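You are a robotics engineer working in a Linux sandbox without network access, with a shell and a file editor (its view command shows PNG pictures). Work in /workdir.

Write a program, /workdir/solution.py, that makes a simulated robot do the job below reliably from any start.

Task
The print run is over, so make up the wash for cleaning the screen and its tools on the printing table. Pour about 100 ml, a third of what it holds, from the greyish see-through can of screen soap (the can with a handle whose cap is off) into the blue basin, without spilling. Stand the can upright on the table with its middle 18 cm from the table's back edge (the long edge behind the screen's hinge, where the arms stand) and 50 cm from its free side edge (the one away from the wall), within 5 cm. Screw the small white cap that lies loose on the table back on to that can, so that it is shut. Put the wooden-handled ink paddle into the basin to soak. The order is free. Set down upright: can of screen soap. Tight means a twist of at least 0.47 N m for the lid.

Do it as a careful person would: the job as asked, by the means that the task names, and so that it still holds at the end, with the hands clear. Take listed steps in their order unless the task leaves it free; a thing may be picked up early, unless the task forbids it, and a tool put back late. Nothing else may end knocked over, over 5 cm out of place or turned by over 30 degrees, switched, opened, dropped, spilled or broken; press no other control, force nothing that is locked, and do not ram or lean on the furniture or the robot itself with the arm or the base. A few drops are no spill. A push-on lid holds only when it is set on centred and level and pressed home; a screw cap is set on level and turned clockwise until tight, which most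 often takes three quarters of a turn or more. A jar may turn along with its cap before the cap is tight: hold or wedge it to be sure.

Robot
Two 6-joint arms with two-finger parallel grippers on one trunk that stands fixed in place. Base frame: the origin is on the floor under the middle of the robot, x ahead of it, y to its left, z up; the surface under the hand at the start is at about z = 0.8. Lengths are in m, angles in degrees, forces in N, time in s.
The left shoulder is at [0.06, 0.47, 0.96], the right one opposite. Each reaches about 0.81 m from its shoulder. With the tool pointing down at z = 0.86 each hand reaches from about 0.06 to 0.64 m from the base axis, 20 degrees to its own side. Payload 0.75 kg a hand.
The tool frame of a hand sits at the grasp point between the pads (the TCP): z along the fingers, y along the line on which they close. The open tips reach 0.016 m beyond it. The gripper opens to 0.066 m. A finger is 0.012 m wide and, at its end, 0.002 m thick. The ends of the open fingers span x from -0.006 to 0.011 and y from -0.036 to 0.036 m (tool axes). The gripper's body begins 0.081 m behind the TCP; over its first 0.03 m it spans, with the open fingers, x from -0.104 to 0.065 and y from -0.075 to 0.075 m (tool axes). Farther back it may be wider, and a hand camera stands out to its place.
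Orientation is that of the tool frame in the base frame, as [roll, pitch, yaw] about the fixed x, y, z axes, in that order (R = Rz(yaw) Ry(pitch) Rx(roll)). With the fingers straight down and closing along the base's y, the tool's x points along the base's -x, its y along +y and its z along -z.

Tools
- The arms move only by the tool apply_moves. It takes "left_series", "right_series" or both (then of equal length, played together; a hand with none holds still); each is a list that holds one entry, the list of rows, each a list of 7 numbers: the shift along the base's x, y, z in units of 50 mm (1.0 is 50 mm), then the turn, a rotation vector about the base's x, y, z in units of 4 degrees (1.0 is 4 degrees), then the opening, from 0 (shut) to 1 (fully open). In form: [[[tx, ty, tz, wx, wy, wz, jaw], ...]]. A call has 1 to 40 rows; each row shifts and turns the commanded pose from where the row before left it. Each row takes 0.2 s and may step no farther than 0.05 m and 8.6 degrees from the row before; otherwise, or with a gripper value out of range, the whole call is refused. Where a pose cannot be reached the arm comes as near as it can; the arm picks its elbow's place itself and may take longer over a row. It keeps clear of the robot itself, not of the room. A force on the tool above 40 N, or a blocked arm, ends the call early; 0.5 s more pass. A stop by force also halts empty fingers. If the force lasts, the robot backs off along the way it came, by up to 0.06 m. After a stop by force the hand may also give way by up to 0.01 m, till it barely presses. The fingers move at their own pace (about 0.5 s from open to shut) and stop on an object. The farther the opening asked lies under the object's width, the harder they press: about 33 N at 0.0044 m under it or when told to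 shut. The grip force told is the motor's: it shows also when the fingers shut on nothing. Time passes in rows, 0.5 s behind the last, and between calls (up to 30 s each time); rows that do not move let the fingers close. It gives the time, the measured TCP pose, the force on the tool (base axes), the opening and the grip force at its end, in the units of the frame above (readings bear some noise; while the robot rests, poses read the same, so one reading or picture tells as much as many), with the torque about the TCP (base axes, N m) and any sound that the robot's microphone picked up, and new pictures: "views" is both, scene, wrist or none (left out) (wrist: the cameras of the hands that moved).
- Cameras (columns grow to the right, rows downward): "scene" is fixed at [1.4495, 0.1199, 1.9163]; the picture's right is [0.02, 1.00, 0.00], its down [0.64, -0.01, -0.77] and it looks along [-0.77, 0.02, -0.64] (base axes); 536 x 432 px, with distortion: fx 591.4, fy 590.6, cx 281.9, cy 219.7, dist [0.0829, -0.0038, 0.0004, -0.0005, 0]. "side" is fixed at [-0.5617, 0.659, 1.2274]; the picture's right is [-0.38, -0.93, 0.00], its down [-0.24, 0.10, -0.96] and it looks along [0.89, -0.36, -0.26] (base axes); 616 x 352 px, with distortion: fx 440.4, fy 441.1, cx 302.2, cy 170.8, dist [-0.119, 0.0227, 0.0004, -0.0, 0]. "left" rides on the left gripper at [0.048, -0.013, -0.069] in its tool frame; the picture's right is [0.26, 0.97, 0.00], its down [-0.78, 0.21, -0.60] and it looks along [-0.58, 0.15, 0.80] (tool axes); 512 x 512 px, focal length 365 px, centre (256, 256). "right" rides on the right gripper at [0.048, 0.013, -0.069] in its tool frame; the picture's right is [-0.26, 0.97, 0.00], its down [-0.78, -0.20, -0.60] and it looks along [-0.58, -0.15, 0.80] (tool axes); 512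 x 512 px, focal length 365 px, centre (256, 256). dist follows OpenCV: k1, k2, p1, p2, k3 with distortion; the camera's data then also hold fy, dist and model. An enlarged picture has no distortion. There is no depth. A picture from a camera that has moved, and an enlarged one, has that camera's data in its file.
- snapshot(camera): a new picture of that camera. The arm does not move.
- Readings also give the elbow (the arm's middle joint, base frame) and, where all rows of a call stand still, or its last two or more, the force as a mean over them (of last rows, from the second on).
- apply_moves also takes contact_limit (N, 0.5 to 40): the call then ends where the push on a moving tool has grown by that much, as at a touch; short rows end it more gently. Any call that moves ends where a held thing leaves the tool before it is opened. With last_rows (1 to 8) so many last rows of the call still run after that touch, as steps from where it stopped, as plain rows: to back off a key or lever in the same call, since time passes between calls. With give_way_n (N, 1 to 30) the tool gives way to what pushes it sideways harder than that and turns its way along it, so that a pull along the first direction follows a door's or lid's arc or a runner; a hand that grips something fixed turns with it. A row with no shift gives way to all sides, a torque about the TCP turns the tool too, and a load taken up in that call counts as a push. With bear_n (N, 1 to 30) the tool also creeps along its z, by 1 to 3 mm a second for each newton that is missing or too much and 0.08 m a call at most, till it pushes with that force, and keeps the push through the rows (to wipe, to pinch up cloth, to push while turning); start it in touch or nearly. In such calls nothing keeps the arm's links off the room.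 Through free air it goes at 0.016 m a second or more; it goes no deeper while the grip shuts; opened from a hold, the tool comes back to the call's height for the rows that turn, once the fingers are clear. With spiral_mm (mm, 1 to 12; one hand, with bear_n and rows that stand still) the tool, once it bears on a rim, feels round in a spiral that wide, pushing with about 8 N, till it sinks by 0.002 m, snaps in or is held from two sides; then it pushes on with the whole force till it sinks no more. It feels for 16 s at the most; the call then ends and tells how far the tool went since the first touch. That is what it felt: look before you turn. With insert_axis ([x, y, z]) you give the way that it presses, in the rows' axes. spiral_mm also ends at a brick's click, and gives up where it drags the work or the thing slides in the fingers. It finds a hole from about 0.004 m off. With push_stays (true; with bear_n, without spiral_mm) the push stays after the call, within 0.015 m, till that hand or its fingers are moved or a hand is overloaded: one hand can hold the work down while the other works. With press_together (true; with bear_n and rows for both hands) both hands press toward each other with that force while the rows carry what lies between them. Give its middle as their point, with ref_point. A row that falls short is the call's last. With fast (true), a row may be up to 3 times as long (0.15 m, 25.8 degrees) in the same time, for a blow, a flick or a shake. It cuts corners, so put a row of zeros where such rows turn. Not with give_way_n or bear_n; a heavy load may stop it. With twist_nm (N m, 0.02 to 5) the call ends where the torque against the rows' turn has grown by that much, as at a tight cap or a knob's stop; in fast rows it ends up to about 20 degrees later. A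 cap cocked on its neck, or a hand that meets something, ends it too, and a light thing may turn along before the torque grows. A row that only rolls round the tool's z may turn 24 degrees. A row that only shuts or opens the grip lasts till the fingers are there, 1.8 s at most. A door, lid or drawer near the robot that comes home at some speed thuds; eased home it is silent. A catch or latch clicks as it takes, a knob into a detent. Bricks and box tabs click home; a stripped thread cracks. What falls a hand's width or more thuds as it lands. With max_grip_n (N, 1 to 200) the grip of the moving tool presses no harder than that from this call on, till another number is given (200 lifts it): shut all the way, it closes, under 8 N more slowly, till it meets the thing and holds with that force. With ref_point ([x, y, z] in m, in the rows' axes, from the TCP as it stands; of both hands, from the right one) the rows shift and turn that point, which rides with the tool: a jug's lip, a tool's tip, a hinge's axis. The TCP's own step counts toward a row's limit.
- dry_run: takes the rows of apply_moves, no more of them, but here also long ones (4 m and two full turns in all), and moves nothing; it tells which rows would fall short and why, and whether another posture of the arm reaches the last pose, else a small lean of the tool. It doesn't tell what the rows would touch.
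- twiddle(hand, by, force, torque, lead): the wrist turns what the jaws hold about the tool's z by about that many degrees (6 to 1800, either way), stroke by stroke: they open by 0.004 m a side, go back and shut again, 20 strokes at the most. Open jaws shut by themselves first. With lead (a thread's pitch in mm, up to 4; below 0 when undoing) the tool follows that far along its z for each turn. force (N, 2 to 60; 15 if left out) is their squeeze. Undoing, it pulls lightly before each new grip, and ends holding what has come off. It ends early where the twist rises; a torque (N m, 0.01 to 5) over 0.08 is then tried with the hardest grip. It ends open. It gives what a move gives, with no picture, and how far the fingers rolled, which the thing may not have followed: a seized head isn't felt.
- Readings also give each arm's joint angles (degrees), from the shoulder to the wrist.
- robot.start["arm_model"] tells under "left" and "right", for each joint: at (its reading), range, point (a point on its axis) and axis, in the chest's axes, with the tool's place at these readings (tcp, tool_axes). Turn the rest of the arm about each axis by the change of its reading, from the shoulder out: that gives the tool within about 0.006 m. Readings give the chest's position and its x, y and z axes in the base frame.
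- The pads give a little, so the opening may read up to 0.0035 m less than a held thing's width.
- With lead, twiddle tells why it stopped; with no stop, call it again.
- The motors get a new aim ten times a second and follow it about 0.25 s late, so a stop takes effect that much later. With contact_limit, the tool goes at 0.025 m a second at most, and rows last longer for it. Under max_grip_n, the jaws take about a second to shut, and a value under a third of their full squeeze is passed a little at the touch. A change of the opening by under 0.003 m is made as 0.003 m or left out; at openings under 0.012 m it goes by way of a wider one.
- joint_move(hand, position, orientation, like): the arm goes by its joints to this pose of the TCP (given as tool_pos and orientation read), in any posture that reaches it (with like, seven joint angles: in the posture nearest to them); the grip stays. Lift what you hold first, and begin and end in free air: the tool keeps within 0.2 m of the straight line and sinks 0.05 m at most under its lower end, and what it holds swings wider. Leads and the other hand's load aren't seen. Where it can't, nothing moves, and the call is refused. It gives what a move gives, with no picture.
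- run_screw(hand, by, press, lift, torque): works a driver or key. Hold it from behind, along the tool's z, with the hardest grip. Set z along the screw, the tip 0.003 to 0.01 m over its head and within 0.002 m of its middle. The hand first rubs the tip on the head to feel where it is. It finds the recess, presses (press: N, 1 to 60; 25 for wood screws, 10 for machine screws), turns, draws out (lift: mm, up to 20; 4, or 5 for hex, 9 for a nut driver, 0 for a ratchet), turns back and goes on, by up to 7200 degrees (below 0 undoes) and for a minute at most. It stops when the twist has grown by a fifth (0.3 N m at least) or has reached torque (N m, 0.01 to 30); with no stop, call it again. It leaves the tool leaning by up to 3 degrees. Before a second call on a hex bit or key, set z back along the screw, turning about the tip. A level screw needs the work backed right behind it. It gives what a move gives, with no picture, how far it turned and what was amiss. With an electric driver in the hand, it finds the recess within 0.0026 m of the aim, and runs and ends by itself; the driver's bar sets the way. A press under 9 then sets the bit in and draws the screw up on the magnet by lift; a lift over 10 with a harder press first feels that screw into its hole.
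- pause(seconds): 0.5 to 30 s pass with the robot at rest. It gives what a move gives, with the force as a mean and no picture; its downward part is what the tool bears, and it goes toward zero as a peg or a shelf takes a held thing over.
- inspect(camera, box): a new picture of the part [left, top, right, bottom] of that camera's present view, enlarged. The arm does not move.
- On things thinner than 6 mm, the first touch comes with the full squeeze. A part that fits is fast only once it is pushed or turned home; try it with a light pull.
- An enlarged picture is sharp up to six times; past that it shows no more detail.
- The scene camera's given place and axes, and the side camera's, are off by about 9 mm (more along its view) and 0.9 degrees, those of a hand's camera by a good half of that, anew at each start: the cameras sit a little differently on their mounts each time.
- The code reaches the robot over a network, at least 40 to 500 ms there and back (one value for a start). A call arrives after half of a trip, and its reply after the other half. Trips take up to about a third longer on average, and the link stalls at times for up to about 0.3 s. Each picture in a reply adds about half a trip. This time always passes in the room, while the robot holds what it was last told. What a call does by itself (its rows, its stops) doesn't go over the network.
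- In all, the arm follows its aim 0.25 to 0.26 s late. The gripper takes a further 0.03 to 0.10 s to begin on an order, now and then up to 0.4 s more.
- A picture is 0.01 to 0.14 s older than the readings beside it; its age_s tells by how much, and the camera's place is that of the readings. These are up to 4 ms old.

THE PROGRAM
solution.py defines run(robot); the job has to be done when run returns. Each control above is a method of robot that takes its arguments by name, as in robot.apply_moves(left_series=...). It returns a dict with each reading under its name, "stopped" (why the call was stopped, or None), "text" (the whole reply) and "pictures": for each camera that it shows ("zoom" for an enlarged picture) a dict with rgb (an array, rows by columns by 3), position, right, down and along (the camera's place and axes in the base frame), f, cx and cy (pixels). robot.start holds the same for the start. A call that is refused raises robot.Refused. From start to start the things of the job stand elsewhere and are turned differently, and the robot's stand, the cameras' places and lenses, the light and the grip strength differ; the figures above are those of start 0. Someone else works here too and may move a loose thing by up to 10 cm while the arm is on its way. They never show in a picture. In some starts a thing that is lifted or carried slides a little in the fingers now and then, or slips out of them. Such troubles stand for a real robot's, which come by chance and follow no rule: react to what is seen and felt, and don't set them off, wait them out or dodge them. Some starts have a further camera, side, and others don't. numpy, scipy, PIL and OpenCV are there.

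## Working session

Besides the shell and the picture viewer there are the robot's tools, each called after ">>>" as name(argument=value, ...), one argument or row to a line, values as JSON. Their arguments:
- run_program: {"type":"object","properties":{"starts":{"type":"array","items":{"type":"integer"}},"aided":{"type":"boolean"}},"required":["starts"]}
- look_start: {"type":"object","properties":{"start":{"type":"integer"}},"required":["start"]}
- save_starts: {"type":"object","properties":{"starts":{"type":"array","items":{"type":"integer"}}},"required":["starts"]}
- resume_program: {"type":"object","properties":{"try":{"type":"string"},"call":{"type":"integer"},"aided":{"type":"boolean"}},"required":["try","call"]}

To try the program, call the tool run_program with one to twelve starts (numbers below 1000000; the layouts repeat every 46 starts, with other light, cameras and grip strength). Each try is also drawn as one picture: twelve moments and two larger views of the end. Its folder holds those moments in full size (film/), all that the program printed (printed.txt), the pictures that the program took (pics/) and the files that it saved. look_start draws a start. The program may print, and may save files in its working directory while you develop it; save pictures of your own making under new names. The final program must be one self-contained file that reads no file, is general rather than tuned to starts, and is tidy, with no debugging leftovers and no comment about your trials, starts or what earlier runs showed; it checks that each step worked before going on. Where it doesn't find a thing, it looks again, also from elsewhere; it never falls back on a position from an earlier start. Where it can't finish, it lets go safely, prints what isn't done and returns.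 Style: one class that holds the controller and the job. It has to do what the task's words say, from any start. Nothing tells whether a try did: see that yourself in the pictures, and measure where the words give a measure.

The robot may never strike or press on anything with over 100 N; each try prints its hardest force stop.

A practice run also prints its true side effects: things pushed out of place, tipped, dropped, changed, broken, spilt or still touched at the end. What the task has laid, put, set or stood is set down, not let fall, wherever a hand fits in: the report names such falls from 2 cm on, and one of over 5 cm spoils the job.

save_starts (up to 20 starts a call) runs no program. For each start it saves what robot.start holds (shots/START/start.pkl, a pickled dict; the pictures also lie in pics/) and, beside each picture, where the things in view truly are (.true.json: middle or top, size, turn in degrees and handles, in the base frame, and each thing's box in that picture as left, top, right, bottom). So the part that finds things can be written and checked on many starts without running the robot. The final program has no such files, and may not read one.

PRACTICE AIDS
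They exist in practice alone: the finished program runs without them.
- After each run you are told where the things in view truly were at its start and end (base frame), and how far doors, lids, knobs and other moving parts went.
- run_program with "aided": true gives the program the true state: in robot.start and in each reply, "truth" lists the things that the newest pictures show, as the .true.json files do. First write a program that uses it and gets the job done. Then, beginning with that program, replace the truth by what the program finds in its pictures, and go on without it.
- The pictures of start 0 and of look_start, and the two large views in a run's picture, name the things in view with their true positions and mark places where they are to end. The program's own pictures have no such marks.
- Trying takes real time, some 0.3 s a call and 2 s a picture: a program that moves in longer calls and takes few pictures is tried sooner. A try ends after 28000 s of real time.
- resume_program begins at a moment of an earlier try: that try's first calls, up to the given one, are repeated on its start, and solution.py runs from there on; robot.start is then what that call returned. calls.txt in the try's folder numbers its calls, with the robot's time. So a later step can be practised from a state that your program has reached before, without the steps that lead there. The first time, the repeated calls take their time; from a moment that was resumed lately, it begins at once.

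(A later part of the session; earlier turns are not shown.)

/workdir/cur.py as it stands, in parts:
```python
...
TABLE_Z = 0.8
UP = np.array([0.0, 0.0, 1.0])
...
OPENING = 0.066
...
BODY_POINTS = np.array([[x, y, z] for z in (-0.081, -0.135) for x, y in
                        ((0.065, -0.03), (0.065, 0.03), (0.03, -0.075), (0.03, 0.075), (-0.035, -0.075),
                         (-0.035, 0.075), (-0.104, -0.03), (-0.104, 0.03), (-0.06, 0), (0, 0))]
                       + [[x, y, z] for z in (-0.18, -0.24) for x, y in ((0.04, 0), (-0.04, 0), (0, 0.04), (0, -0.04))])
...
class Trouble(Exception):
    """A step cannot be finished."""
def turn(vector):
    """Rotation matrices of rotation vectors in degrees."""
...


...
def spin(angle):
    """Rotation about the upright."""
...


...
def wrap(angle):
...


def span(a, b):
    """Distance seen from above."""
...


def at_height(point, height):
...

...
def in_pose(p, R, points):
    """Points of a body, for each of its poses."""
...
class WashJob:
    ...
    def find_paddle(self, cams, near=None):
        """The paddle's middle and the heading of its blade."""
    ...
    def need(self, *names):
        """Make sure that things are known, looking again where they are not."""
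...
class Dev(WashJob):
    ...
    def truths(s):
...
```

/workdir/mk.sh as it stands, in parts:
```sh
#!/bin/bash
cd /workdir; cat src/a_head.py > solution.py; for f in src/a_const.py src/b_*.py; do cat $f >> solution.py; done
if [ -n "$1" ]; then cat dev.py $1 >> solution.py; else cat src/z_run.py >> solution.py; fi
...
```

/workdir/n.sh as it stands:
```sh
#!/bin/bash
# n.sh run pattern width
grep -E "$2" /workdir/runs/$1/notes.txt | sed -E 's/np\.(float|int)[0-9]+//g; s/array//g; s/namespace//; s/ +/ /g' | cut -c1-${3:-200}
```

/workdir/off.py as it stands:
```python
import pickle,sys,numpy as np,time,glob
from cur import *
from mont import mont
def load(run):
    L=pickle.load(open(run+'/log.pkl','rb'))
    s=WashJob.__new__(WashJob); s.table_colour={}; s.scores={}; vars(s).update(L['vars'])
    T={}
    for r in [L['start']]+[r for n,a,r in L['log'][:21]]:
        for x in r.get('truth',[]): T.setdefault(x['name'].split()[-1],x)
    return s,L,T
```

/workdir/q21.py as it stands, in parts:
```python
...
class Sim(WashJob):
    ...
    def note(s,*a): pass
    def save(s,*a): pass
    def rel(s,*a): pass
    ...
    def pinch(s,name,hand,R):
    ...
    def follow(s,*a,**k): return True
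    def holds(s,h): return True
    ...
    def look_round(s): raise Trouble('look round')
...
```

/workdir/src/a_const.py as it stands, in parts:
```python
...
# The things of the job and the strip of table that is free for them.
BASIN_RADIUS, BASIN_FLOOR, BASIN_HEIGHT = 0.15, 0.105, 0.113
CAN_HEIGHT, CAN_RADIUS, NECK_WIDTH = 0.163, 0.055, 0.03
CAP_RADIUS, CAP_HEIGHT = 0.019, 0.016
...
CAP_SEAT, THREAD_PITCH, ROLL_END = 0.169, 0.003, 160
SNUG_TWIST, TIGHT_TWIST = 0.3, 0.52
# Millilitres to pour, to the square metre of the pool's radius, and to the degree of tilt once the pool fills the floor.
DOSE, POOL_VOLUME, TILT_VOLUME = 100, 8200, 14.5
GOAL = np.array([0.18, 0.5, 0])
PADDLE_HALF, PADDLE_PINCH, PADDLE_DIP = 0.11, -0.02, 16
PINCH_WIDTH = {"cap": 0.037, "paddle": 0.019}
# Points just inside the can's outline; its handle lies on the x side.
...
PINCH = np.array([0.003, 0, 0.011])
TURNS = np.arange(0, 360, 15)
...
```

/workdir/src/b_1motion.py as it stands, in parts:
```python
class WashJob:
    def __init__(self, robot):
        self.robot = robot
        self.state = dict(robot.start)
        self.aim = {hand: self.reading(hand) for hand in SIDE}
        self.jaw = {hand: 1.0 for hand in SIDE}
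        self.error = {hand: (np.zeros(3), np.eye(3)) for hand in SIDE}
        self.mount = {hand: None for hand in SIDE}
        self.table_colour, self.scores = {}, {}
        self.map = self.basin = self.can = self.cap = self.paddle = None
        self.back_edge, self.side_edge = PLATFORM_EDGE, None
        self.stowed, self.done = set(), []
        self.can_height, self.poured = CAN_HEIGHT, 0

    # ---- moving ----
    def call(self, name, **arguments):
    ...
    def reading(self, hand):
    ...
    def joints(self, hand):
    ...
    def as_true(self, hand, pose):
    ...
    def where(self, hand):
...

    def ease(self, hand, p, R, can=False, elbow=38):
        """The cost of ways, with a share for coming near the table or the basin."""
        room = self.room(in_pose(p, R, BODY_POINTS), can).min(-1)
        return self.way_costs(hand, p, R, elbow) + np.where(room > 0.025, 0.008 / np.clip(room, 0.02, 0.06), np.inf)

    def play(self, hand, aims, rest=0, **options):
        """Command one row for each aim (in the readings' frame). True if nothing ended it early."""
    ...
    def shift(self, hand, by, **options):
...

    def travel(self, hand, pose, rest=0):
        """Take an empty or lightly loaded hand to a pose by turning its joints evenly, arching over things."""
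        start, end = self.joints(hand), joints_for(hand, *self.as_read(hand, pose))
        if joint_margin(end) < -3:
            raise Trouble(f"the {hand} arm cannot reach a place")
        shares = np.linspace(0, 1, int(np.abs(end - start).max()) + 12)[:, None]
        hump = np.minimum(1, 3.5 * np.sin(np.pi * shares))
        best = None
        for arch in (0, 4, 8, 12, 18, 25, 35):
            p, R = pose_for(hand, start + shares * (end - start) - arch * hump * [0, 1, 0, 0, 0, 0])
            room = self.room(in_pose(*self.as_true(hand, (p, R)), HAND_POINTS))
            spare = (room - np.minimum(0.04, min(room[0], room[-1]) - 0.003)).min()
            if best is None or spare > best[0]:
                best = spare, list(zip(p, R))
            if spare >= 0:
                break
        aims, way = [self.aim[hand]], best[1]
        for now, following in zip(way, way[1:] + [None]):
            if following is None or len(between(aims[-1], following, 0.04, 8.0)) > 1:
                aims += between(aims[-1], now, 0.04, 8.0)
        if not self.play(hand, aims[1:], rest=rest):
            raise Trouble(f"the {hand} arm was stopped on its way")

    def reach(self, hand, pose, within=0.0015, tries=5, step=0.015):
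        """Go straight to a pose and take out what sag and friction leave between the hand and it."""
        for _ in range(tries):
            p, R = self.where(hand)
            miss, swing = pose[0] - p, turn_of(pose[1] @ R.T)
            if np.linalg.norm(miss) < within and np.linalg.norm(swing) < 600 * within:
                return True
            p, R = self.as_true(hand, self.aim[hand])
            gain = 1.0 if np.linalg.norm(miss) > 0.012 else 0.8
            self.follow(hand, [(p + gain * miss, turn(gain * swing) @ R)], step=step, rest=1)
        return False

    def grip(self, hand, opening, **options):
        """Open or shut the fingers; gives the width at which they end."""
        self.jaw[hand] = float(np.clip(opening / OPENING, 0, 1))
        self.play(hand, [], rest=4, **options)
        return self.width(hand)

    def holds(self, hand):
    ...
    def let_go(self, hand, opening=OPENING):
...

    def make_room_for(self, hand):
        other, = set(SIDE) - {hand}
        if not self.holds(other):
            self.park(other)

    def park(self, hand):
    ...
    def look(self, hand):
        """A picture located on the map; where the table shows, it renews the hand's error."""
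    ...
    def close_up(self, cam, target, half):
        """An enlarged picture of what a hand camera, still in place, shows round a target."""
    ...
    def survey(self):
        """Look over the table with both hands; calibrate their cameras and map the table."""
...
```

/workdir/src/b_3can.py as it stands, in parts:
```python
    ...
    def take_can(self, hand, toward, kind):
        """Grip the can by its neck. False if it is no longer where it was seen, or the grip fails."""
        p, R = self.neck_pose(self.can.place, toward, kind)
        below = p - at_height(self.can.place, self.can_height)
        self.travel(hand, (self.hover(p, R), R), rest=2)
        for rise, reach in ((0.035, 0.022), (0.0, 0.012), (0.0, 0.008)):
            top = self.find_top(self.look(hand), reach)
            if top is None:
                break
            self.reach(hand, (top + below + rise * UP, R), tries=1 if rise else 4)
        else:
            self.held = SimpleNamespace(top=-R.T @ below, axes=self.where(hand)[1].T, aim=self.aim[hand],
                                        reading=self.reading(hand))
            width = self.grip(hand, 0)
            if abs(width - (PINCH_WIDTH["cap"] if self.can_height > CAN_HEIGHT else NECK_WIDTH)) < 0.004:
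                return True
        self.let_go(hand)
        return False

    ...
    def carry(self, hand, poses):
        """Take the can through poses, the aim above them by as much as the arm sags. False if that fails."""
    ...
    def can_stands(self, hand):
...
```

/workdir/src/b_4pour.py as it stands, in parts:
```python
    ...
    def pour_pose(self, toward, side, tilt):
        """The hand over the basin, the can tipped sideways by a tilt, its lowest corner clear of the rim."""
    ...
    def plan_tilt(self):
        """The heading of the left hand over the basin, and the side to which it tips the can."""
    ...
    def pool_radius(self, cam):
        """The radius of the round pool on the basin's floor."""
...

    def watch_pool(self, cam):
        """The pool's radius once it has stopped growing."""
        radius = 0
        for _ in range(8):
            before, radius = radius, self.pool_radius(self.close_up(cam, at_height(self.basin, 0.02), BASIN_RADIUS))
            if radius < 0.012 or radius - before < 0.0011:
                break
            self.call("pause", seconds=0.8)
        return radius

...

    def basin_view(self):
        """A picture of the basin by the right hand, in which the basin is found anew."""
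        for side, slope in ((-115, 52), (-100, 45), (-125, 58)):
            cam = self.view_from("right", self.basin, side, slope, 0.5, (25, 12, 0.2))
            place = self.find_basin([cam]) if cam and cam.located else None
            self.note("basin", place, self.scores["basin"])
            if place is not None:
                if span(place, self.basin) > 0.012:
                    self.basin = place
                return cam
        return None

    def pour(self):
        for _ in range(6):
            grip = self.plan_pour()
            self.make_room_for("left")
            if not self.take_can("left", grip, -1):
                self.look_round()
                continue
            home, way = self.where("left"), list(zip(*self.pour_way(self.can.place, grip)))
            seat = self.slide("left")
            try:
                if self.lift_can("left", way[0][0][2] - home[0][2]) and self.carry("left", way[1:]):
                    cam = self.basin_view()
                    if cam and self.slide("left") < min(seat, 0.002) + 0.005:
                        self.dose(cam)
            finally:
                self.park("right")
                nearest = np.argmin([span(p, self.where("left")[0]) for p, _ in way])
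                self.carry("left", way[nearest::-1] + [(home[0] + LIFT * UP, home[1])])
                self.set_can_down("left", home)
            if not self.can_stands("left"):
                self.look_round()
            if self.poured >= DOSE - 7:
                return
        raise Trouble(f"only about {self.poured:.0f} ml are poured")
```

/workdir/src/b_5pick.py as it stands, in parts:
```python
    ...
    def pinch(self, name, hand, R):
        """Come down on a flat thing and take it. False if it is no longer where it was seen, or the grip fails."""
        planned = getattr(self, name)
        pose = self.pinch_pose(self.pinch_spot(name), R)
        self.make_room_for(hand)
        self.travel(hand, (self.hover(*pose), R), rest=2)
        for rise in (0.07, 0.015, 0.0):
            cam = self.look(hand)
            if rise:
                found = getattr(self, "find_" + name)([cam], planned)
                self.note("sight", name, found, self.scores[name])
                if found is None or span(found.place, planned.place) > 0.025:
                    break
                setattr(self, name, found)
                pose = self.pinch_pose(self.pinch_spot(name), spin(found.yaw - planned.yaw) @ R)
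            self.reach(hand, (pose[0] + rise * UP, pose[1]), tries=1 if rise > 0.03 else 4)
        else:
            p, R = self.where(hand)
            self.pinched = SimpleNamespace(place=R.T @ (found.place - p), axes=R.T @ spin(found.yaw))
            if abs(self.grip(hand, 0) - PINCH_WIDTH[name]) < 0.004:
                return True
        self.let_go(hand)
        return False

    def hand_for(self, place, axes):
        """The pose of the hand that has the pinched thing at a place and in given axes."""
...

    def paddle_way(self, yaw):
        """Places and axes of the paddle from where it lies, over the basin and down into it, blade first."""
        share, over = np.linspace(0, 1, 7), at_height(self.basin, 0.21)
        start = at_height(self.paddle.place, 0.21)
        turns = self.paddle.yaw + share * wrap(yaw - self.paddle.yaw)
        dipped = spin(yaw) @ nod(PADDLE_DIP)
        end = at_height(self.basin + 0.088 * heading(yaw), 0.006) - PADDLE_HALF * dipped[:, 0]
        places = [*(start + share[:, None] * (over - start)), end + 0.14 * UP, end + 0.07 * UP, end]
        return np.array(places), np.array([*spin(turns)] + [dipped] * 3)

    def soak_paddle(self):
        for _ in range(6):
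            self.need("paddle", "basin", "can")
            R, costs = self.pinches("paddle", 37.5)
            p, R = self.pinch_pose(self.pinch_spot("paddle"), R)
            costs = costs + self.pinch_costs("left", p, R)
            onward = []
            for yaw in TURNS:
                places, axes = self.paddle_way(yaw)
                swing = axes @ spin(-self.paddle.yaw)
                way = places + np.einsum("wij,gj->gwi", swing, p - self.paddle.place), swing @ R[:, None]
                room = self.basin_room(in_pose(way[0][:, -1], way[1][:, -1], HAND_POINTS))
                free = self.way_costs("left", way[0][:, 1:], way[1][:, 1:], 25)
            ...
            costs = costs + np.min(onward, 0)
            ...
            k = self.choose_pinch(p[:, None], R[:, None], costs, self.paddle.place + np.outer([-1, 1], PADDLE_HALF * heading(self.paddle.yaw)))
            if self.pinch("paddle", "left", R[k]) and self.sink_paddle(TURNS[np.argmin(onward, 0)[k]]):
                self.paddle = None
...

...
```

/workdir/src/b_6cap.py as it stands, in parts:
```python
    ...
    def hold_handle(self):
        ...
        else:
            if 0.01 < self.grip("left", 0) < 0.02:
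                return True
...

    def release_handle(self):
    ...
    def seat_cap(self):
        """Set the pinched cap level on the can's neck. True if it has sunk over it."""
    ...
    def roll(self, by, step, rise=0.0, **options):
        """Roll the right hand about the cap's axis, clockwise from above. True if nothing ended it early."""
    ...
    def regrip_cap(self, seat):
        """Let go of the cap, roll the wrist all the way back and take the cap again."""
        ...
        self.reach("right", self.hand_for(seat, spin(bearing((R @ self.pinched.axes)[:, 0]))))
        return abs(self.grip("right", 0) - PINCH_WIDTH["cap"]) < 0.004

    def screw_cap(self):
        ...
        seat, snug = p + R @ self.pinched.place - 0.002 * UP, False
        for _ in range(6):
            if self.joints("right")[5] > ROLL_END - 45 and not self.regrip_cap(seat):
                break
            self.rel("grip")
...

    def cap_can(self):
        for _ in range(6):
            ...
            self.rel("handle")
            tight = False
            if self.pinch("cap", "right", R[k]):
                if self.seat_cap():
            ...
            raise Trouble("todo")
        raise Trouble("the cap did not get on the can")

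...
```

```bash
cd /workdir && python3 - <<'E'
import re,glob
def sub(f,a,b,n=1):
    s=open('src/'+f).read(); assert a in s,(f,a); open('src/'+f,'w').write(s.replace(a,b) if n==0 else s.replace(a,b,n))
def cut(f,a,b,new):
    s=open('src/'+f).read(); i=s.index(a); j=s.index(b,i) if b else len(s); open('src/'+f,'w').write(s[:i]+new+s[j:])
for f in glob.glob('src/b_*.py'):
    s=open(f).read(); s=re.sub(r'(self\.ease\(.*?), can=False',r'\1',s); s=re.sub(r'(self\.ease\(.*?), can=False',r'\1',s); open(f,'w').write(s)
sub('b_1motion.py','def ease(self, hand, p, R, can=False, elbow=38):','def ease(self, hand, p, R, elbow=38):')
sub('b_1motion.py','in_pose(p, R, BODY_POINTS), can).min(-1)','in_pose(p, R, BODY_POINTS), can=False).min(-1)')
sub('b_1motion.py','''        self.stowed, self.done = set(), []
        self.can_height, self.poured = CAN_HEIGHT, 0
''','''        self.held = self.pinched = None
        self.stowed, self.taken = set(), {}
        self.can_height, self.poured, self.pool, self.flow_tilt = CAN_HEIGHT, 0, 0, None
''')
sub('b_1motion.py','''    def travel(self, hand, pose, rest=0):
        """Take an empty or lightly loaded hand to a pose by turning its joints evenly, arching over things."""
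''','''    def arched_way(self, hand, pose):
        """Aims that take a hand to a pose by turning its joints evenly, arching over things."""
''')
sub('b_1motion.py','''        if not self.play(hand, aims[1:], rest=rest):
            raise Trouble(f"the {hand} arm was stopped on its way")
''','''        return aims[1:]

    def travel(self, hand, pose, rest=0):
        """Take an empty or lightly loaded hand to a pose; if it is stopped, it rises and tries again."""
        for _ in range(3):
            if self.play(hand, self.arched_way(hand, pose), rest=rest):
                return
            self.shift(hand, 0.04 * UP)
        raise Trouble(f"the {hand} arm was stopped on its way")
''')
sub('b_1motion.py','''            self.follow(hand, [(p + gain * miss, turn(gain * swing) @ R)], step=step, rest=1)
''','''            if not self.follow(hand, [(p + gain * miss, turn(gain * swing) @ R)], step=step, rest=1):
                break
''')
sub('b_1motion.py','''    def grip(self, hand, opening, **options):
        """Open or shut the fingers; gives the width at which they end."""
        self.jaw[hand] = float(np.clip(opening / OPENING, 0, 1))
        self.play(hand, [], rest=4, **options)
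        return self.width(hand)
''','''    def grip(self, hand, opening):
        """Open or shut the fingers; gives the width at which they end."""
        self.jaw[hand] = float(np.clip(opening / OPENING, 0, 1))
        self.play(hand, [], rest=4)
        return self.width(hand)

    def seize(self, hand, width):
        """Shut the fingers. True if they meet something of the width expected."""
        self.taken[hand] = self.where(hand)
        return abs(self.grip(hand, 0) - width) < 0.004
''')
sub('b_1motion.py','''    def make_room_for(self, hand):''','''    def put_back(self, hand):
        """Return what a hand holds to where it was taken, and let go."""
        (p, R), (home, home_R) = self.where(hand), self.taken[hand]
        if self.holds(hand) and np.linalg.norm(p - home) > 0.02:
            height = p[2] - TABLE_Z + 0.04
            self.follow(hand, [(at_height(p, height), R)])
            self.travel(hand, (at_height(home, height), home_R))
            self.reach(hand, (home + 0.02 * UP, home_R), tries=2)
            self.reach(hand, (home, home_R), tries=2)
        self.let_go(hand)

    def make_room_for(self, hand):''')
sub('b_3can.py','''            width = self.grip(hand, 0)
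            if abs(width - (PINCH_WIDTH["cap"] if self.can_height > CAN_HEIGHT else NECK_WIDTH)) < 0.004:
''','''            if self.seize(hand, WIDTH["cap" if "cap" in self.stowed else "neck"]):
''')
sub('b_5pick.py','if abs(self.grip(hand, 0) - PINCH_WIDTH[name]) < 0.004:','if self.seize(hand, WIDTH[name]):')
sub('b_5pick.py','PINCH_WIDTH','WIDTH',0)
sub('b_6cap.py','if 0.01 < self.grip("left", 0) < 0.02:','if self.seize("left", WIDTH["handle"]):')
sub('a_const.py','PINCH_WIDTH = {"cap": 0.037, "paddle": 0.019}','WIDTH = {"neck": 0.03, "handle": 0.016, "cap": 0.036, "paddle": 0.019}')
sub('a_const.py','CAN_HEIGHT, CAN_RADIUS, NECK_WIDTH = 0.163, 0.055, 0.03','CAN_HEIGHT, CAN_RADIUS = 0.163, 0.055')
sub('a_const.py','PADDLE_HALF, PADDLE_PINCH, PADDLE_DIP = 0.11, -0.02, 16','PADDLE_HALF, PADDLE_PINCH = 0.11, -0.02')
sub('a_const.py','100, 8200, 14.5','100, 8200, 13.5')
sub('a_const.py','SNUG_TWIST, TIGHT_TWIST = 0.3, 0.52','SNUG_TWIST, TIGHT_TWIST, FIRM_TWIST = 0.3, 0.55, 0.8')
sub('a_const.py','0.15, 0.105, 0.113','0.15, 0.11, 0.113')

cut('b_4pour.py','''

    def watch_pool''','    def basin_view','''
    def gauge(self, cam):
        """Wait for the stream to end and add up what the last bit of tilt has poured.

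        The pool's growth tells it; where fresh soap spreads inside the pool, or the floor is covered, the tilt does.
        """
        def radius_now():
            return self.pool_radius(self.close_up(cam, at_height(self.basin, 0.02), BASIN_RADIUS))

        if self.flow_tilt is None and radius_now() < 0.012:
            return
        self.call("pause", seconds=4.5)
        radius, tilt = radius_now(), self.tilt("left")
        grown = max(0, POOL_VOLUME * radius**2 - self.pool)
        due = TILT_VOLUME * max(0, tilt - (self.flow_tilt or tilt))
        self.poured += grown if grown > 0.6 * due and radius < 0.102 else max(grown, due)
        self.pool, self.flow_tilt = self.pool + grown, max(tilt, self.flow_tilt or 0)
        self.note("pool", round(tilt, 1), self.T and self.T["soap"]["tilt"], round(radius * 1e3, 1), round(grown), round(due), round(self.poured), self.width("left"))

    def dose(self, cam):
        """Tip the can bit by bit until enough is poured or the grip gives, and raise it again."""
        toward, side = self.plan_tilt()
        if not self.carry("left", [self.pour_pose(toward, side, tilt) for tilt in range(0, 71, 10)]):
            return
        lag = self.as_true("left", self.aim["left"])[0] - self.where("left")[0]
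        tilt, width = 76, self.width("left")
        while self.poured < DOSE - 5 and tilt < 112:
            p, R = self.pour_pose(toward, side, tilt)
            if not self.follow("left", [(p + lag, R)], step_turn=2) or self.width("left") < width - 0.002:
                break
            self.gauge(cam)
            tilt += min(2, (DOSE - self.poured) / TILT_VOLUME)
        back = [self.pour_pose(toward, side, angle) for angle in range(80, -1, -10)]
        self.follow("left", [(p + lag, R) for p, R in back], step=0.02, step_turn=5)

''')
sub('b_4pour.py','if self.poured >= DOSE - 7:','if self.poured >= DOSE - 10:')

cut('b_5pick.py','    def paddle_way','    def soak_paddle','''    def paddle_way(self, yaw):
        """Places and axes of the paddle from over where it lies, to over the basin and down to its floor."""
        share = np.linspace(0, 1, 7)
        start, over = at_height(self.paddle.place, 0.21), at_height(self.basin, 0.21)
        turns = self.paddle.yaw + np.r_[share, 1, 1] * wrap(yaw - self.paddle.yaw)
        places = [*(start + share[:, None] * (over - start)), at_height(self.basin, 0.1), at_height(self.basin, 0.01)]
        return np.array(places), spin(turns)

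''')
cut('b_5pick.py','            if self.pinch("paddle", "left", R[k]) and',None,'''            if not (self.pinch("paddle", "left", R[k]) and self.sink_paddle(TURNS[np.argmin(onward, 0)[k]])):
                self.look_round()
        raise Trouble("the paddle did not get into the basin")

    def sink_paddle(self, yaw):
        """Lay the pinched paddle on the basin's floor. True if it is then seen there."""
        way = [self.hand_for(*pose) for pose in zip(*self.paddle_way(yaw))]
        self.reach("left", (self.where("left")[0] + 0.1 * UP, self.where("left")[1]), tries=1)
        if not (self.holds("left") and self.follow("left", way[:-2], rest=2) and self.holds("left")):
            self.put_back("left")
            return False
        self.look("left")
        self.reach("left", way[-2], tries=2)
        self.reach("left", (way[-1][0] + 0.025 * UP, way[-1][1]), tries=3)
        self.reach("left", way[-1], within=0.004, tries=2)
        self.let_go("left", 0.045)
        self.paddle = self.find_paddle([self.look("left")], SimpleNamespace(place=self.basin, yaw=yaw))
        self.note("soaked", self.paddle, self.scores["paddle"])
        return self.paddle is not None
''')
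sub('b_5pick.py','''        for _ in range(6):
            self.need("paddle", "basin", "can")
''','''        for _ in range(7):
            self.need("paddle", "basin", "can")
            if span(self.paddle.place, self.basin) < 0.05:
                self.paddle = None
                self.stowed.add("paddle")
                return
''')

cut('b_6cap.py','''        return abs(self.grip("right", 0) - PINCH''','    def cap_can','''        return abs(self.grip("right", 0) - WIDTH["cap"]) < 0.004

    def tighten(self):
        """Turn the snug cap on in small steps; gives the greatest twist that the wrist felt."""
        most = 0
        for _ in range(6):
            self.roll(7, 2)
            most = max(most, -np.dot(self.state["right_ft_torque"], self.reading("right")[1][:, 2]))
            self.note("twist", most)
            if most > FIRM_TWIST:
                break
        return most

    def screw_cap(self):
        """Turn the seated cap down stroke by stroke. True once the twist tells that it is tight."""
        self.save("seated")
        p, R = self.where("right")
        seat, snug = p + R @ self.pinched.place - 0.001 * UP, False
        for _ in range(8):
            if self.joints("right")[5] > ROLL_END - (45 if snug else 15) and not self.regrip_cap(seat):
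                break
            self.shift("right", (self.reading("right")[0] - self.aim["right"][0] - 0.002) * UP)
            if not snug:
                by = ROLL_END - self.joints("right")[5]
                snug = not self.roll(by, 6, -THREAD_PITCH * by / 360, twist_nm=SNUG_TWIST)
                self.call("snapshot", camera="right"); self.rel("stroke")
            elif self.tighten() > TIGHT_TWIST:
                self.call("snapshot", camera="right"); self.rel("tight")
                return True
            else:
                snug = False
        return False

''')
cut('b_6cap.py','''            tight = False
''','''        raise Trouble("the cap did not''','''            seated = self.pinch("cap", "right", R[k]) and self.seat_cap()
            if seated:
                tight = self.screw_cap()
                self.let_go("right")
            elif self.jaw["right"] == 0:
                self.put_back("right")
            self.release_handle()
            if seated:
                self.cap, self.can_height = None, CAP_SEAT - 0.002
                self.stowed.add("cap")
                if not self.can_stands("right"):
                    self.look_round()
                if not tight:
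                    raise Trouble("the cap is on, but does not get tight")
                return
            self.look_round()
''')
E
grep -n "can=False" src/*; cat > e14.py <<'E'
def experiment(s):
    s.views=s.survey(); s.truths(); s.note(s.scores)
    for f in (s.pour,s.soak_paddle,s.cap_can,s.stand_can):
        s.note('STEP',f.__name__); s.save(f.__name__); f(); s.truths()
    s.park('left'); s.park('right'); s.note('ALLDONE'); print('ALLDONE',round(s.poured))
E
./mk.sh e14.py; time python3 q21.py 0 0 7 13 20 | tail -5
```

```text
src/b_1motion.py:73:        room = self.room(in_pose(p, R, BODY_POINTS), can=False).min(-1)
0 2 l3/30 | l3/0 paddle-l0 yaw75 paddle-l0 yaw75 paddle-l0 yaw75 paddle-l0 yaw75 paddle-l0 yaw75 paddle-l0 yaw75 paddle-l0 yaw75 FAIL the paddle did not get into the basin 2
7 0 | paddle-l15 yaw255 paddle-l15 yaw255 paddle-l15 yaw255 paddle-l15 yaw255 paddle-l15 yaw255 paddle-l15 yaw255 paddle-l15 yaw255 FAIL the paddle did not get into the basin 1
13 1 l5/0 | paddle-l8 yaw225 paddle-l8 yaw225 paddle-l8 yaw225 paddle-l8 yaw225 paddle-l8 yaw225 paddle-l8 yaw225 paddle-l8 yaw225 FAIL the paddle did not get into the basin 2
20 3 r5/15 l1/75 | l3/0 paddle-l0 yaw0 paddle-l0 yaw0 paddle-l0 yaw0 paddle-l0 yaw0 paddle-l0 yaw0 paddle-l0 yaw0 paddle-l0 yaw0 FAIL the paddle did not get into the basin 2
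0.13043478260869565
real	0m6.979s
user	0m6.260s
sys	0m0.857s
```

```bash
cd /workdir && cat q21.py
```

```text
from off import *
from lib import truth
class Sim(WashJob):
    def __init__(s,st,rng=None):
        s.error={h:(np.zeros(3),np.eye(3)) for h in SIDE}; s.out=[]; s.stowed=set(); s.can_height=CAN_HEIGHT; s.scores={}; s.rng=rng
        T=truth(st); k=T['table']['top']; s.back_edge=k[0]-.125; s.side_edge=k[1]-.6; s.basin=at_height(np.array(T['basin']['centre']),0)
        t=T['soap']; s.can=SimpleNamespace(place=at_height(np.array(t['centre'])-0.0145*heading(t['yaw']),0),yaw=t['yaw'])
        s.paddle=SimpleNamespace(place=at_height(np.array(T['paddle']['centre']),0),yaw=T['paddle']['yaw']); s.cap=SimpleNamespace(place=s.table_place(np.array([.15,.36,0])),yaw=0)
        s.moves=0
        if rng:
            for _ in range(200):
                th=getattr(s,rng.choice(['can','cap','paddle'])); old=th.place; th.place=old+rng.uniform(.05,.1)*heading(rng.uniform(0,360))
                if s.back_edge+.02<th.place[0]<s.back_edge+.26 and span(s.can.place,s.basin)>.21 and s.clear_of_cap(s.can.place[None])>.075 and s.clear_of_paddle(s.can.place[None])>.065 and s.clear_of_paddle(s.cap.place[None])>.04 and s.clear_of_paddle(s.basin[None])>.14: break
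                th.place=old
    def note(s,*a): pass
    def save(s,*a): pass
    def rel(s,*a): pass
    def arrange(s,wanted,hands=tuple(SIDE)):
        for i in range(10):
            m=s.plan_move(wanted,hands)
            if m is None: return
            s.out.append('%s%d/%d'%(m[0][0],m[2],m[4])); s.can.place=m[3]+np.r_[np.random.randn(2)*.003,0]; s.can.yaw+=m[4]+np.random.randn()*2; s.moves+=1
        raise Trouble('too many')
    def pinch(s,name,hand,R):
        th=getattr(s,name); p,R=s.pinch_pose(s.pinch_spot(name),R); s.pinched=SimpleNamespace(place=R.T@(th.place-p),axes=R.T@spin(th.yaw)); s.out.append('%s-%s%d'%(name,hand[0],round(np.degrees(np.arccos(-R[2,2]))))); return True
    def follow(s,*a,**k): return True
    def holds(s,h): return True
    def lay(s,name,hand,place,yaw): setattr(s,name,SimpleNamespace(place=place,yaw=yaw*(name=='paddle')))
    def sink_paddle(s,yaw): s.out.append('yaw%d'%yaw); return True
    def hold_handle(s): s.out.append('st(%.2f,%.2f) %d'%(*s.can.place[:2],wrap(s.can.yaw))); return True
    def seat_cap(s): return True
    def screw_cap(s): return True
    def release_handle(s): pass
    def look_round(s): raise Trouble('look round')
if __name__=='__main__':
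  tot=0; seed=int(sys.argv[1]) if len(sys.argv)>1 else 0
  for st in (map(int,sys.argv[2:]) if sys.argv[2:] else range(46)):
    s=Sim(st,np.random.default_rng(st+100*seed) if seed else None); t0=time.time()
    try:
        for f in(s.plan_pour,s.soak_paddle,s.cap_can,s.stand_can): f(); s.out.append('|')
    except Trouble as e: s.out.append('FAIL '+str(e))
    tot+=s.moves
    if not seed or 'FAIL' in s.out[-1] or s.moves>9: print(st,s.moves,' '.join(s.out),round(time.time()-t0))
  print(tot/46)
```

```bash
cd /workdir && sed -i "s/    def sink_paddle(s,yaw): s.out.append('yaw%d'%yaw); return True/    def sink_paddle(s,yaw): s.out.append('yaw%d'%yaw); s.paddle.place=s.basin; return True\n    def let_go(s,h): pass\n    def can_stands(s,h): return True/" q21.py && time python3 q21.py 0 2>&1 | grep -E "FAIL|^[0-9.]+$|Error"
```

```text
5.391304347826087
real	2m47.484s
user	2m31.035s
sys	0m16.047s
```

>>> run_program(
  starts=[1,2,4,5,14,135],
  aided=true,
)

```text
start 1: the program ran to its end; ended at 628 s after 330 calls; force stops 0; side effects: none; picture: runs/022_start1/film.png
truly, at the start (base frame, m): can of screen soap middle [0.483, 0.027, 0.881], turned -169.0 degrees; blue basin middle [0.43, 0.393, 0.856], turned -177.0 degrees; back strip of the printing table top [0.395, 0.13, 0.8], turned 90.0 degrees; ink paddle middle [0.32, -0.005, 0.806], turned -97.0 degrees; lid middle [0.42, -0.11, 0.808], turned 90.0 degrees
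truly, at the end (base frame, m): can of screen soap middle [0.455, 0.047, 0.881], turned 99.0 degrees; blue basin middle [0.43, 0.393, 0.856], turned -177.0 degrees; back strip of the printing table top [0.395, 0.13, 0.8], turned 90.0 degrees; ink paddle middle [0.428, 0.395, 0.812], turned 45.0 degrees; roll of grey tape middle [0.572, -0.35, 0.812], turned 90.0 degrees
ALLDONE 102

start 2: the program ran to its end; ended at 595 s after 346 calls; force stops 0; side effects: none; picture: runs/022_start2/film.png
truly, at the start (base frame, m): can of screen soap middle [0.532, 0.069, 0.881], turned -81.0 degrees; blue basin middle [0.463, 0.403, 0.856], turned 94.0 degrees; back strip of the printing table top [0.445, 0.13, 0.8], turned 90.0 degrees; ink paddle middle [0.352, -0.021, 0.806], turned 95.0 degrees; lid middle [0.47, -0.11, 0.808], turned 90.0 degrees
truly, at the end (base frame, m): can of screen soap middle [0.52, 0.101, 0.881], turned -78.0 degrees; blue basin middle [0.463, 0.403, 0.856], turned 94.0 degrees; back strip of the printing table top [0.445, 0.13, 0.8], turned 90.0 degrees; ink paddle middle [0.352, -0.021, 0.806], turned 95.0 degrees
Traceback (most recent call last):
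  File "solution.py", line 1512, in run
    try: experiment(s)
         ~~~~~~~~~~^^^
  File "solution.py", line 1535, in experiment
    s.note('STEP',f.__name__); s.save(f.__name__); f(); s.truths()
                                                   ~^^
  File "solution.py", line 1270, in soak_paddle
    raise Trouble("the paddle did not get into the basin")
<run_path>.Trouble: the paddle did not get into the basin

start 4: the program ran to its end; ended at 966 s after 572 calls; force stops 9, the hardest at 40 N; side effects: none; picture: runs/022_start4/film.png
truly, at the start (base frame, m): can of screen soap middle [0.462, 0.01, 0.881], turned 67.0 degrees; blue basin middle [0.407, 0.398, 0.856], turned 80.0 degrees; back strip of the printing table top [0.395, 0.13, 0.8], turned 90.0 degrees; ink paddle middle [0.32, 0.06, 0.806], turned -106.0 degrees; lid middle [0.42, -0.11, 0.808], turned 90.0 degrees
truly, at the end (base frame, m): can of screen soap middle [0.447, 0.047, 0.881], turned 83.0 degrees; blue basin middle [0.409, 0.403, 0.856], turned 80.0 degrees; back strip of the printing table top [0.395, 0.13, 0.8], turned 90.0 degrees; ink paddle middle [0.415, 0.4, 0.812], turned 61.0 degrees; roll of grey tape middle [0.572, -0.35, 0.812], turned 90.0 degrees
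ALLDONE 98

start 5: the program ran to its end; ended at 198 s after 108 calls; force stops 0; side effects: none; picture: runs/022_start5/film.png
truly, at the start (base frame, m): can of screen soap middle [0.575, -0.046, 0.881], turned 16.0 degrees; blue basin middle [0.458, 0.308, 0.856], turned 104.0 degrees; back strip of the printing table top [0.445, 0.13, 0.8], turned 90.0 degrees; ink paddle middle [0.347, -0.084, 0.806], turned -99.0 degrees
truly, at the end (base frame, m): can of screen soap middle [0.55, -0.052, 0.881], turned -9.0 degrees; blue basin middle [0.458, 0.308, 0.856], turned 104.0 degrees; back strip of the printing table top [0.445, 0.13, 0.8], turned 90.0 degrees; ink paddle middle [0.347, -0.084, 0.806], turned -99.0 degrees; lid middle [0.47, -0.11, 0.808], turned 90.0 degrees; pink squeegee middle [0.73, -0.221, 0.81], turned -74.0 degrees; roll of grey tape middle [0.622, -0.35, 0.812], turned 90.0 degrees; clear tape on the mesh middle [0.835, 0.15, 0.811], its own corners [[0.847, 0.025, 0.811], [0.847, 0.275, 0.811], [0.823, 0.275, 0.811], [0.823, 0.025, 0.811]], 100% lying open
                                  ~^^
  File "solution.py", line 1268, in soak_paddle
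    if not (self.pinch("paddle", "left", R[k]) and self.sink_paddle(TURNS[np.argmin(onward, 0)[k]])):
            ~~~~~~~~~~^^^^^^^^^^^^^^^^^^^^^^^^
  File "solution.py", line 1177, in pinch
    self.travel(hand, (self.hover(*pose), R), rest=2)
    ~~~~~~~~~~~^^^^^^^^^^^^^^^^^^^^^^^^^^^^^^^^^^^^^^
  File "solution.py", line 487, in travel
    if self.play(hand, self.arched_way(hand, pose), rest=rest):
                       ~~~~~~~~~~~~~~~^^^^^^^^^^^^
  File "solution.py", line 466, in arched_way
    raise Trouble(f"the {hand} arm cannot reach a place")
<run_path>.Trouble: the left arm cannot reach a place

start 14: the program ran to its end; ended at 585 s after 320 calls; force stops 0; side effects: none; picture: runs/022_start14/film.png
truly, at the start (base frame, m): can of screen soap middle [0.532, -0.022, 0.881], turned -62.0 degrees; blue basin middle [0.401, 0.482, 0.856], turned -175.0 degrees; back strip of the printing table top [0.395, 0.18, 0.8], turned 90.0 degrees; ink paddle middle [0.324, -0.062, 0.806], turned -86.0 degrees; lid middle [0.42, -0.06, 0.808], turned 90.0 degrees
truly, at the end (base frame, m): can of screen soap middle [0.459, 0.091, 0.881], turned 88.0 degrees; blue basin middle [0.4, 0.487, 0.856], turned -176.0 degrees; back strip of the printing table top [0.395, 0.18, 0.8], turned 90.0 degrees; ink paddle middle [0.391, 0.486, 0.811], turned 89.0 degrees
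ALLDONE 100

start 135: the program ran to its end; ended at 455 s after 265 calls; force stops 7, the hardest at 40 N; side effects: none; picture: runs/022_start135/film.png
truly, at the start (base frame, m): can of screen soap middle [0.577, -0.185, 0.881], turned 41.0 degrees; blue basin middle [0.468, 0.224, 0.856], turned -77.0 degrees; back strip of the printing table top [0.445, 0.03, 0.8], turned 90.0 degrees; ink paddle middle [0.366, -0.153, 0.806], turned 96.0 degrees
truly, at the end (base frame, m): can of screen soap middle [0.566, -0.236, 0.881], turned -22.0 degrees; blue basin middle [0.468, 0.224, 0.856], turned -77.0 degrees; back strip of the printing table top [0.445, 0.03, 0.8], turned 90.0 degrees; ink paddle middle [0.386, -0.076, 0.806], turned 105.0 degrees; lid middle [0.468, -0.217, 0.808], turned 92.0 degrees
                                  ~^^
  File "solution.py", line 1268, in soak_paddle
    if not (self.pinch("paddle", "left", R[k]) and self.sink_paddle(TURNS[np.argmin(onward, 0)[k]])):
            ~~~~~~~~~~^^^^^^^^^^^^^^^^^^^^^^^^
  File "solution.py", line 1177, in pinch
    self.travel(hand, (self.hover(*pose), R), rest=2)
    ~~~~~~~~~~~^^^^^^^^^^^^^^^^^^^^^^^^^^^^^^^^^^^^^^
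  File "solution.py", line 487, in travel
    if self.play(hand, self.arched_way(hand, pose), rest=rest):
                       ~~~~~~~~~~~~~~~^^^^^^^^^^^^
  File "solution.py", line 466, in arched_way
    raise Trouble(f"the {hand} arm cannot reach a place")
<run_path>.Trouble: the left arm cannot reach a place
```

```bash
cd /workdir && for s in 1 2 4 5 14 135; do echo "== $s"; ./n.sh 022_start$s 'pool|twist|soaked|STEP|LOOKROUND' 100 | tr '\n' ';' | cut -c1-1300; echo; done
```

```text
== 1
[20 30] STEP pour;[54 100] LOOKROUND;[116 202] pool 88.1 89 47.5 19 0 19 0.029;[119 209] pool 89.9 91 68.0 19 24 38 0.029;[122 216] pool 92.3 93 96.5 38 32 76 0.029;[125 222] pool 94.2 95 110.5 24 26 102 0.029;[137 251] STEP soak_paddle;[185 339] soaked (place=([0.4206, 0.3858, 0.8 ]), yaw=(46)) 0.7529;[185 339] STEP cap_can;[295 563] twist 0.5674;[296 565] twist 0.7872;[297 566] twist 0.8667;[304 577] STEP stand_can;

== 2
[20 28] STEP pour;[49 79] LOOKROUND;[110 169] pool 87.9 90 52.0 22 0 22 0.0283;[113 176] pool 89.5 92 70.5 19 22 41 0.0283;[116 182] pool 91.9 94 89.5 25 32 66 0.0283;[119 188] pool 94.3 96 109.0 32 33 98 0.0283;[131 214] STEP soak_paddle;[151 241] LOOKROUND;[195 314] LOOKROUND;[217 355] LOOKROUND;[239 396] LOOKROUND;[261 438] LOOKROUND;[283 479] LOOKROUND;[305 521] LOOKROUND;[327 563] LOOKROUND; s.note('STEP',f.__name__); s.save(f.__name__); f(); s.truths();

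== 4
[20 28] STEP pour;[41 69] LOOKROUND;[171 271] LOOKROUND;[230 360] pool 90.0 89 41.0 14 0 14 0.0283;[233 367] pool 91.9 91 63.0 19 26 33 0.0283;[236 373] pool 94.0 93 94.0 40 28 72 0.0283;[239 379] pool 95.9 95 103.0 15 26 98 0.0283;[251 407] STEP soak_paddle;[269 440] LOOKROUND;[327 541] LOOKROUND;[370 617] soaked (place=([0.4172, 0.3908, 0.8 ]), yaw=(61)) 0.8116;[370 617] STEP cap_can;[389 648] LOOKROUND;[478 804] LOOKROUND;[542 916] twist 0.9451;[549 926] STEP stand_can;

== 5
[20 31] STEP pour;[84 142] pool 90.1 88 29.0 7 0 7 0.0294;[87 149] pool 92.1 90 66.5 29 27 36 0.0294;[90 156] pool 94.3 92 85.5 24 29 60 0.0294;[93 163] pool 96.3 94 100.0 22 27 82 0.0294;[96 169] pool 98.0 96 110.5 18 23 105 0.0294;[108 197] STEP soak_paddle; s.note('STEP',f.__name__); s.save(f.__name__); f(); s.truths();

== 14
[20 26] STEP pour;[135 224] pool 90.6 89 51.0 21 0 21 0.0283;[138 231] pool 92.4 91 72.0 21 25 43 0.0282;[141 237] pool 94.7 93 90.0 24 31 66 0.0282;[144 244] pool 96.7 95 101.0 17 28 84 0.0282;[147 250] pool 97.9 97 101.0 0 16 100 0.0282;[159 278] STEP soak_paddle;[183 326] soaked (place=([0.4024, 0.479 , 0.8 ]), yaw=(90)) 0.8151;[183 326] STEP cap_can;[289 530] twist 0.5937;[290 531] twist 0.8214;[297 541] STEP stand_can;

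== 135
[20 30] STEP pour;[95 154] LOOKROUND;[178 290] pool 88.3 91 66.5 36 0 36 0.0284;[181 297] pool 90.4 93 93.0 35 29 71 0.0284;[184 304] pool 92.5 95 107.5 24 28 99 0.0284;[196 330] STEP soak_paddle;[246 420] LOOKROUND; s.note('STEP',f.__name__); s.save(f.__name__); f(); s.truths();
```

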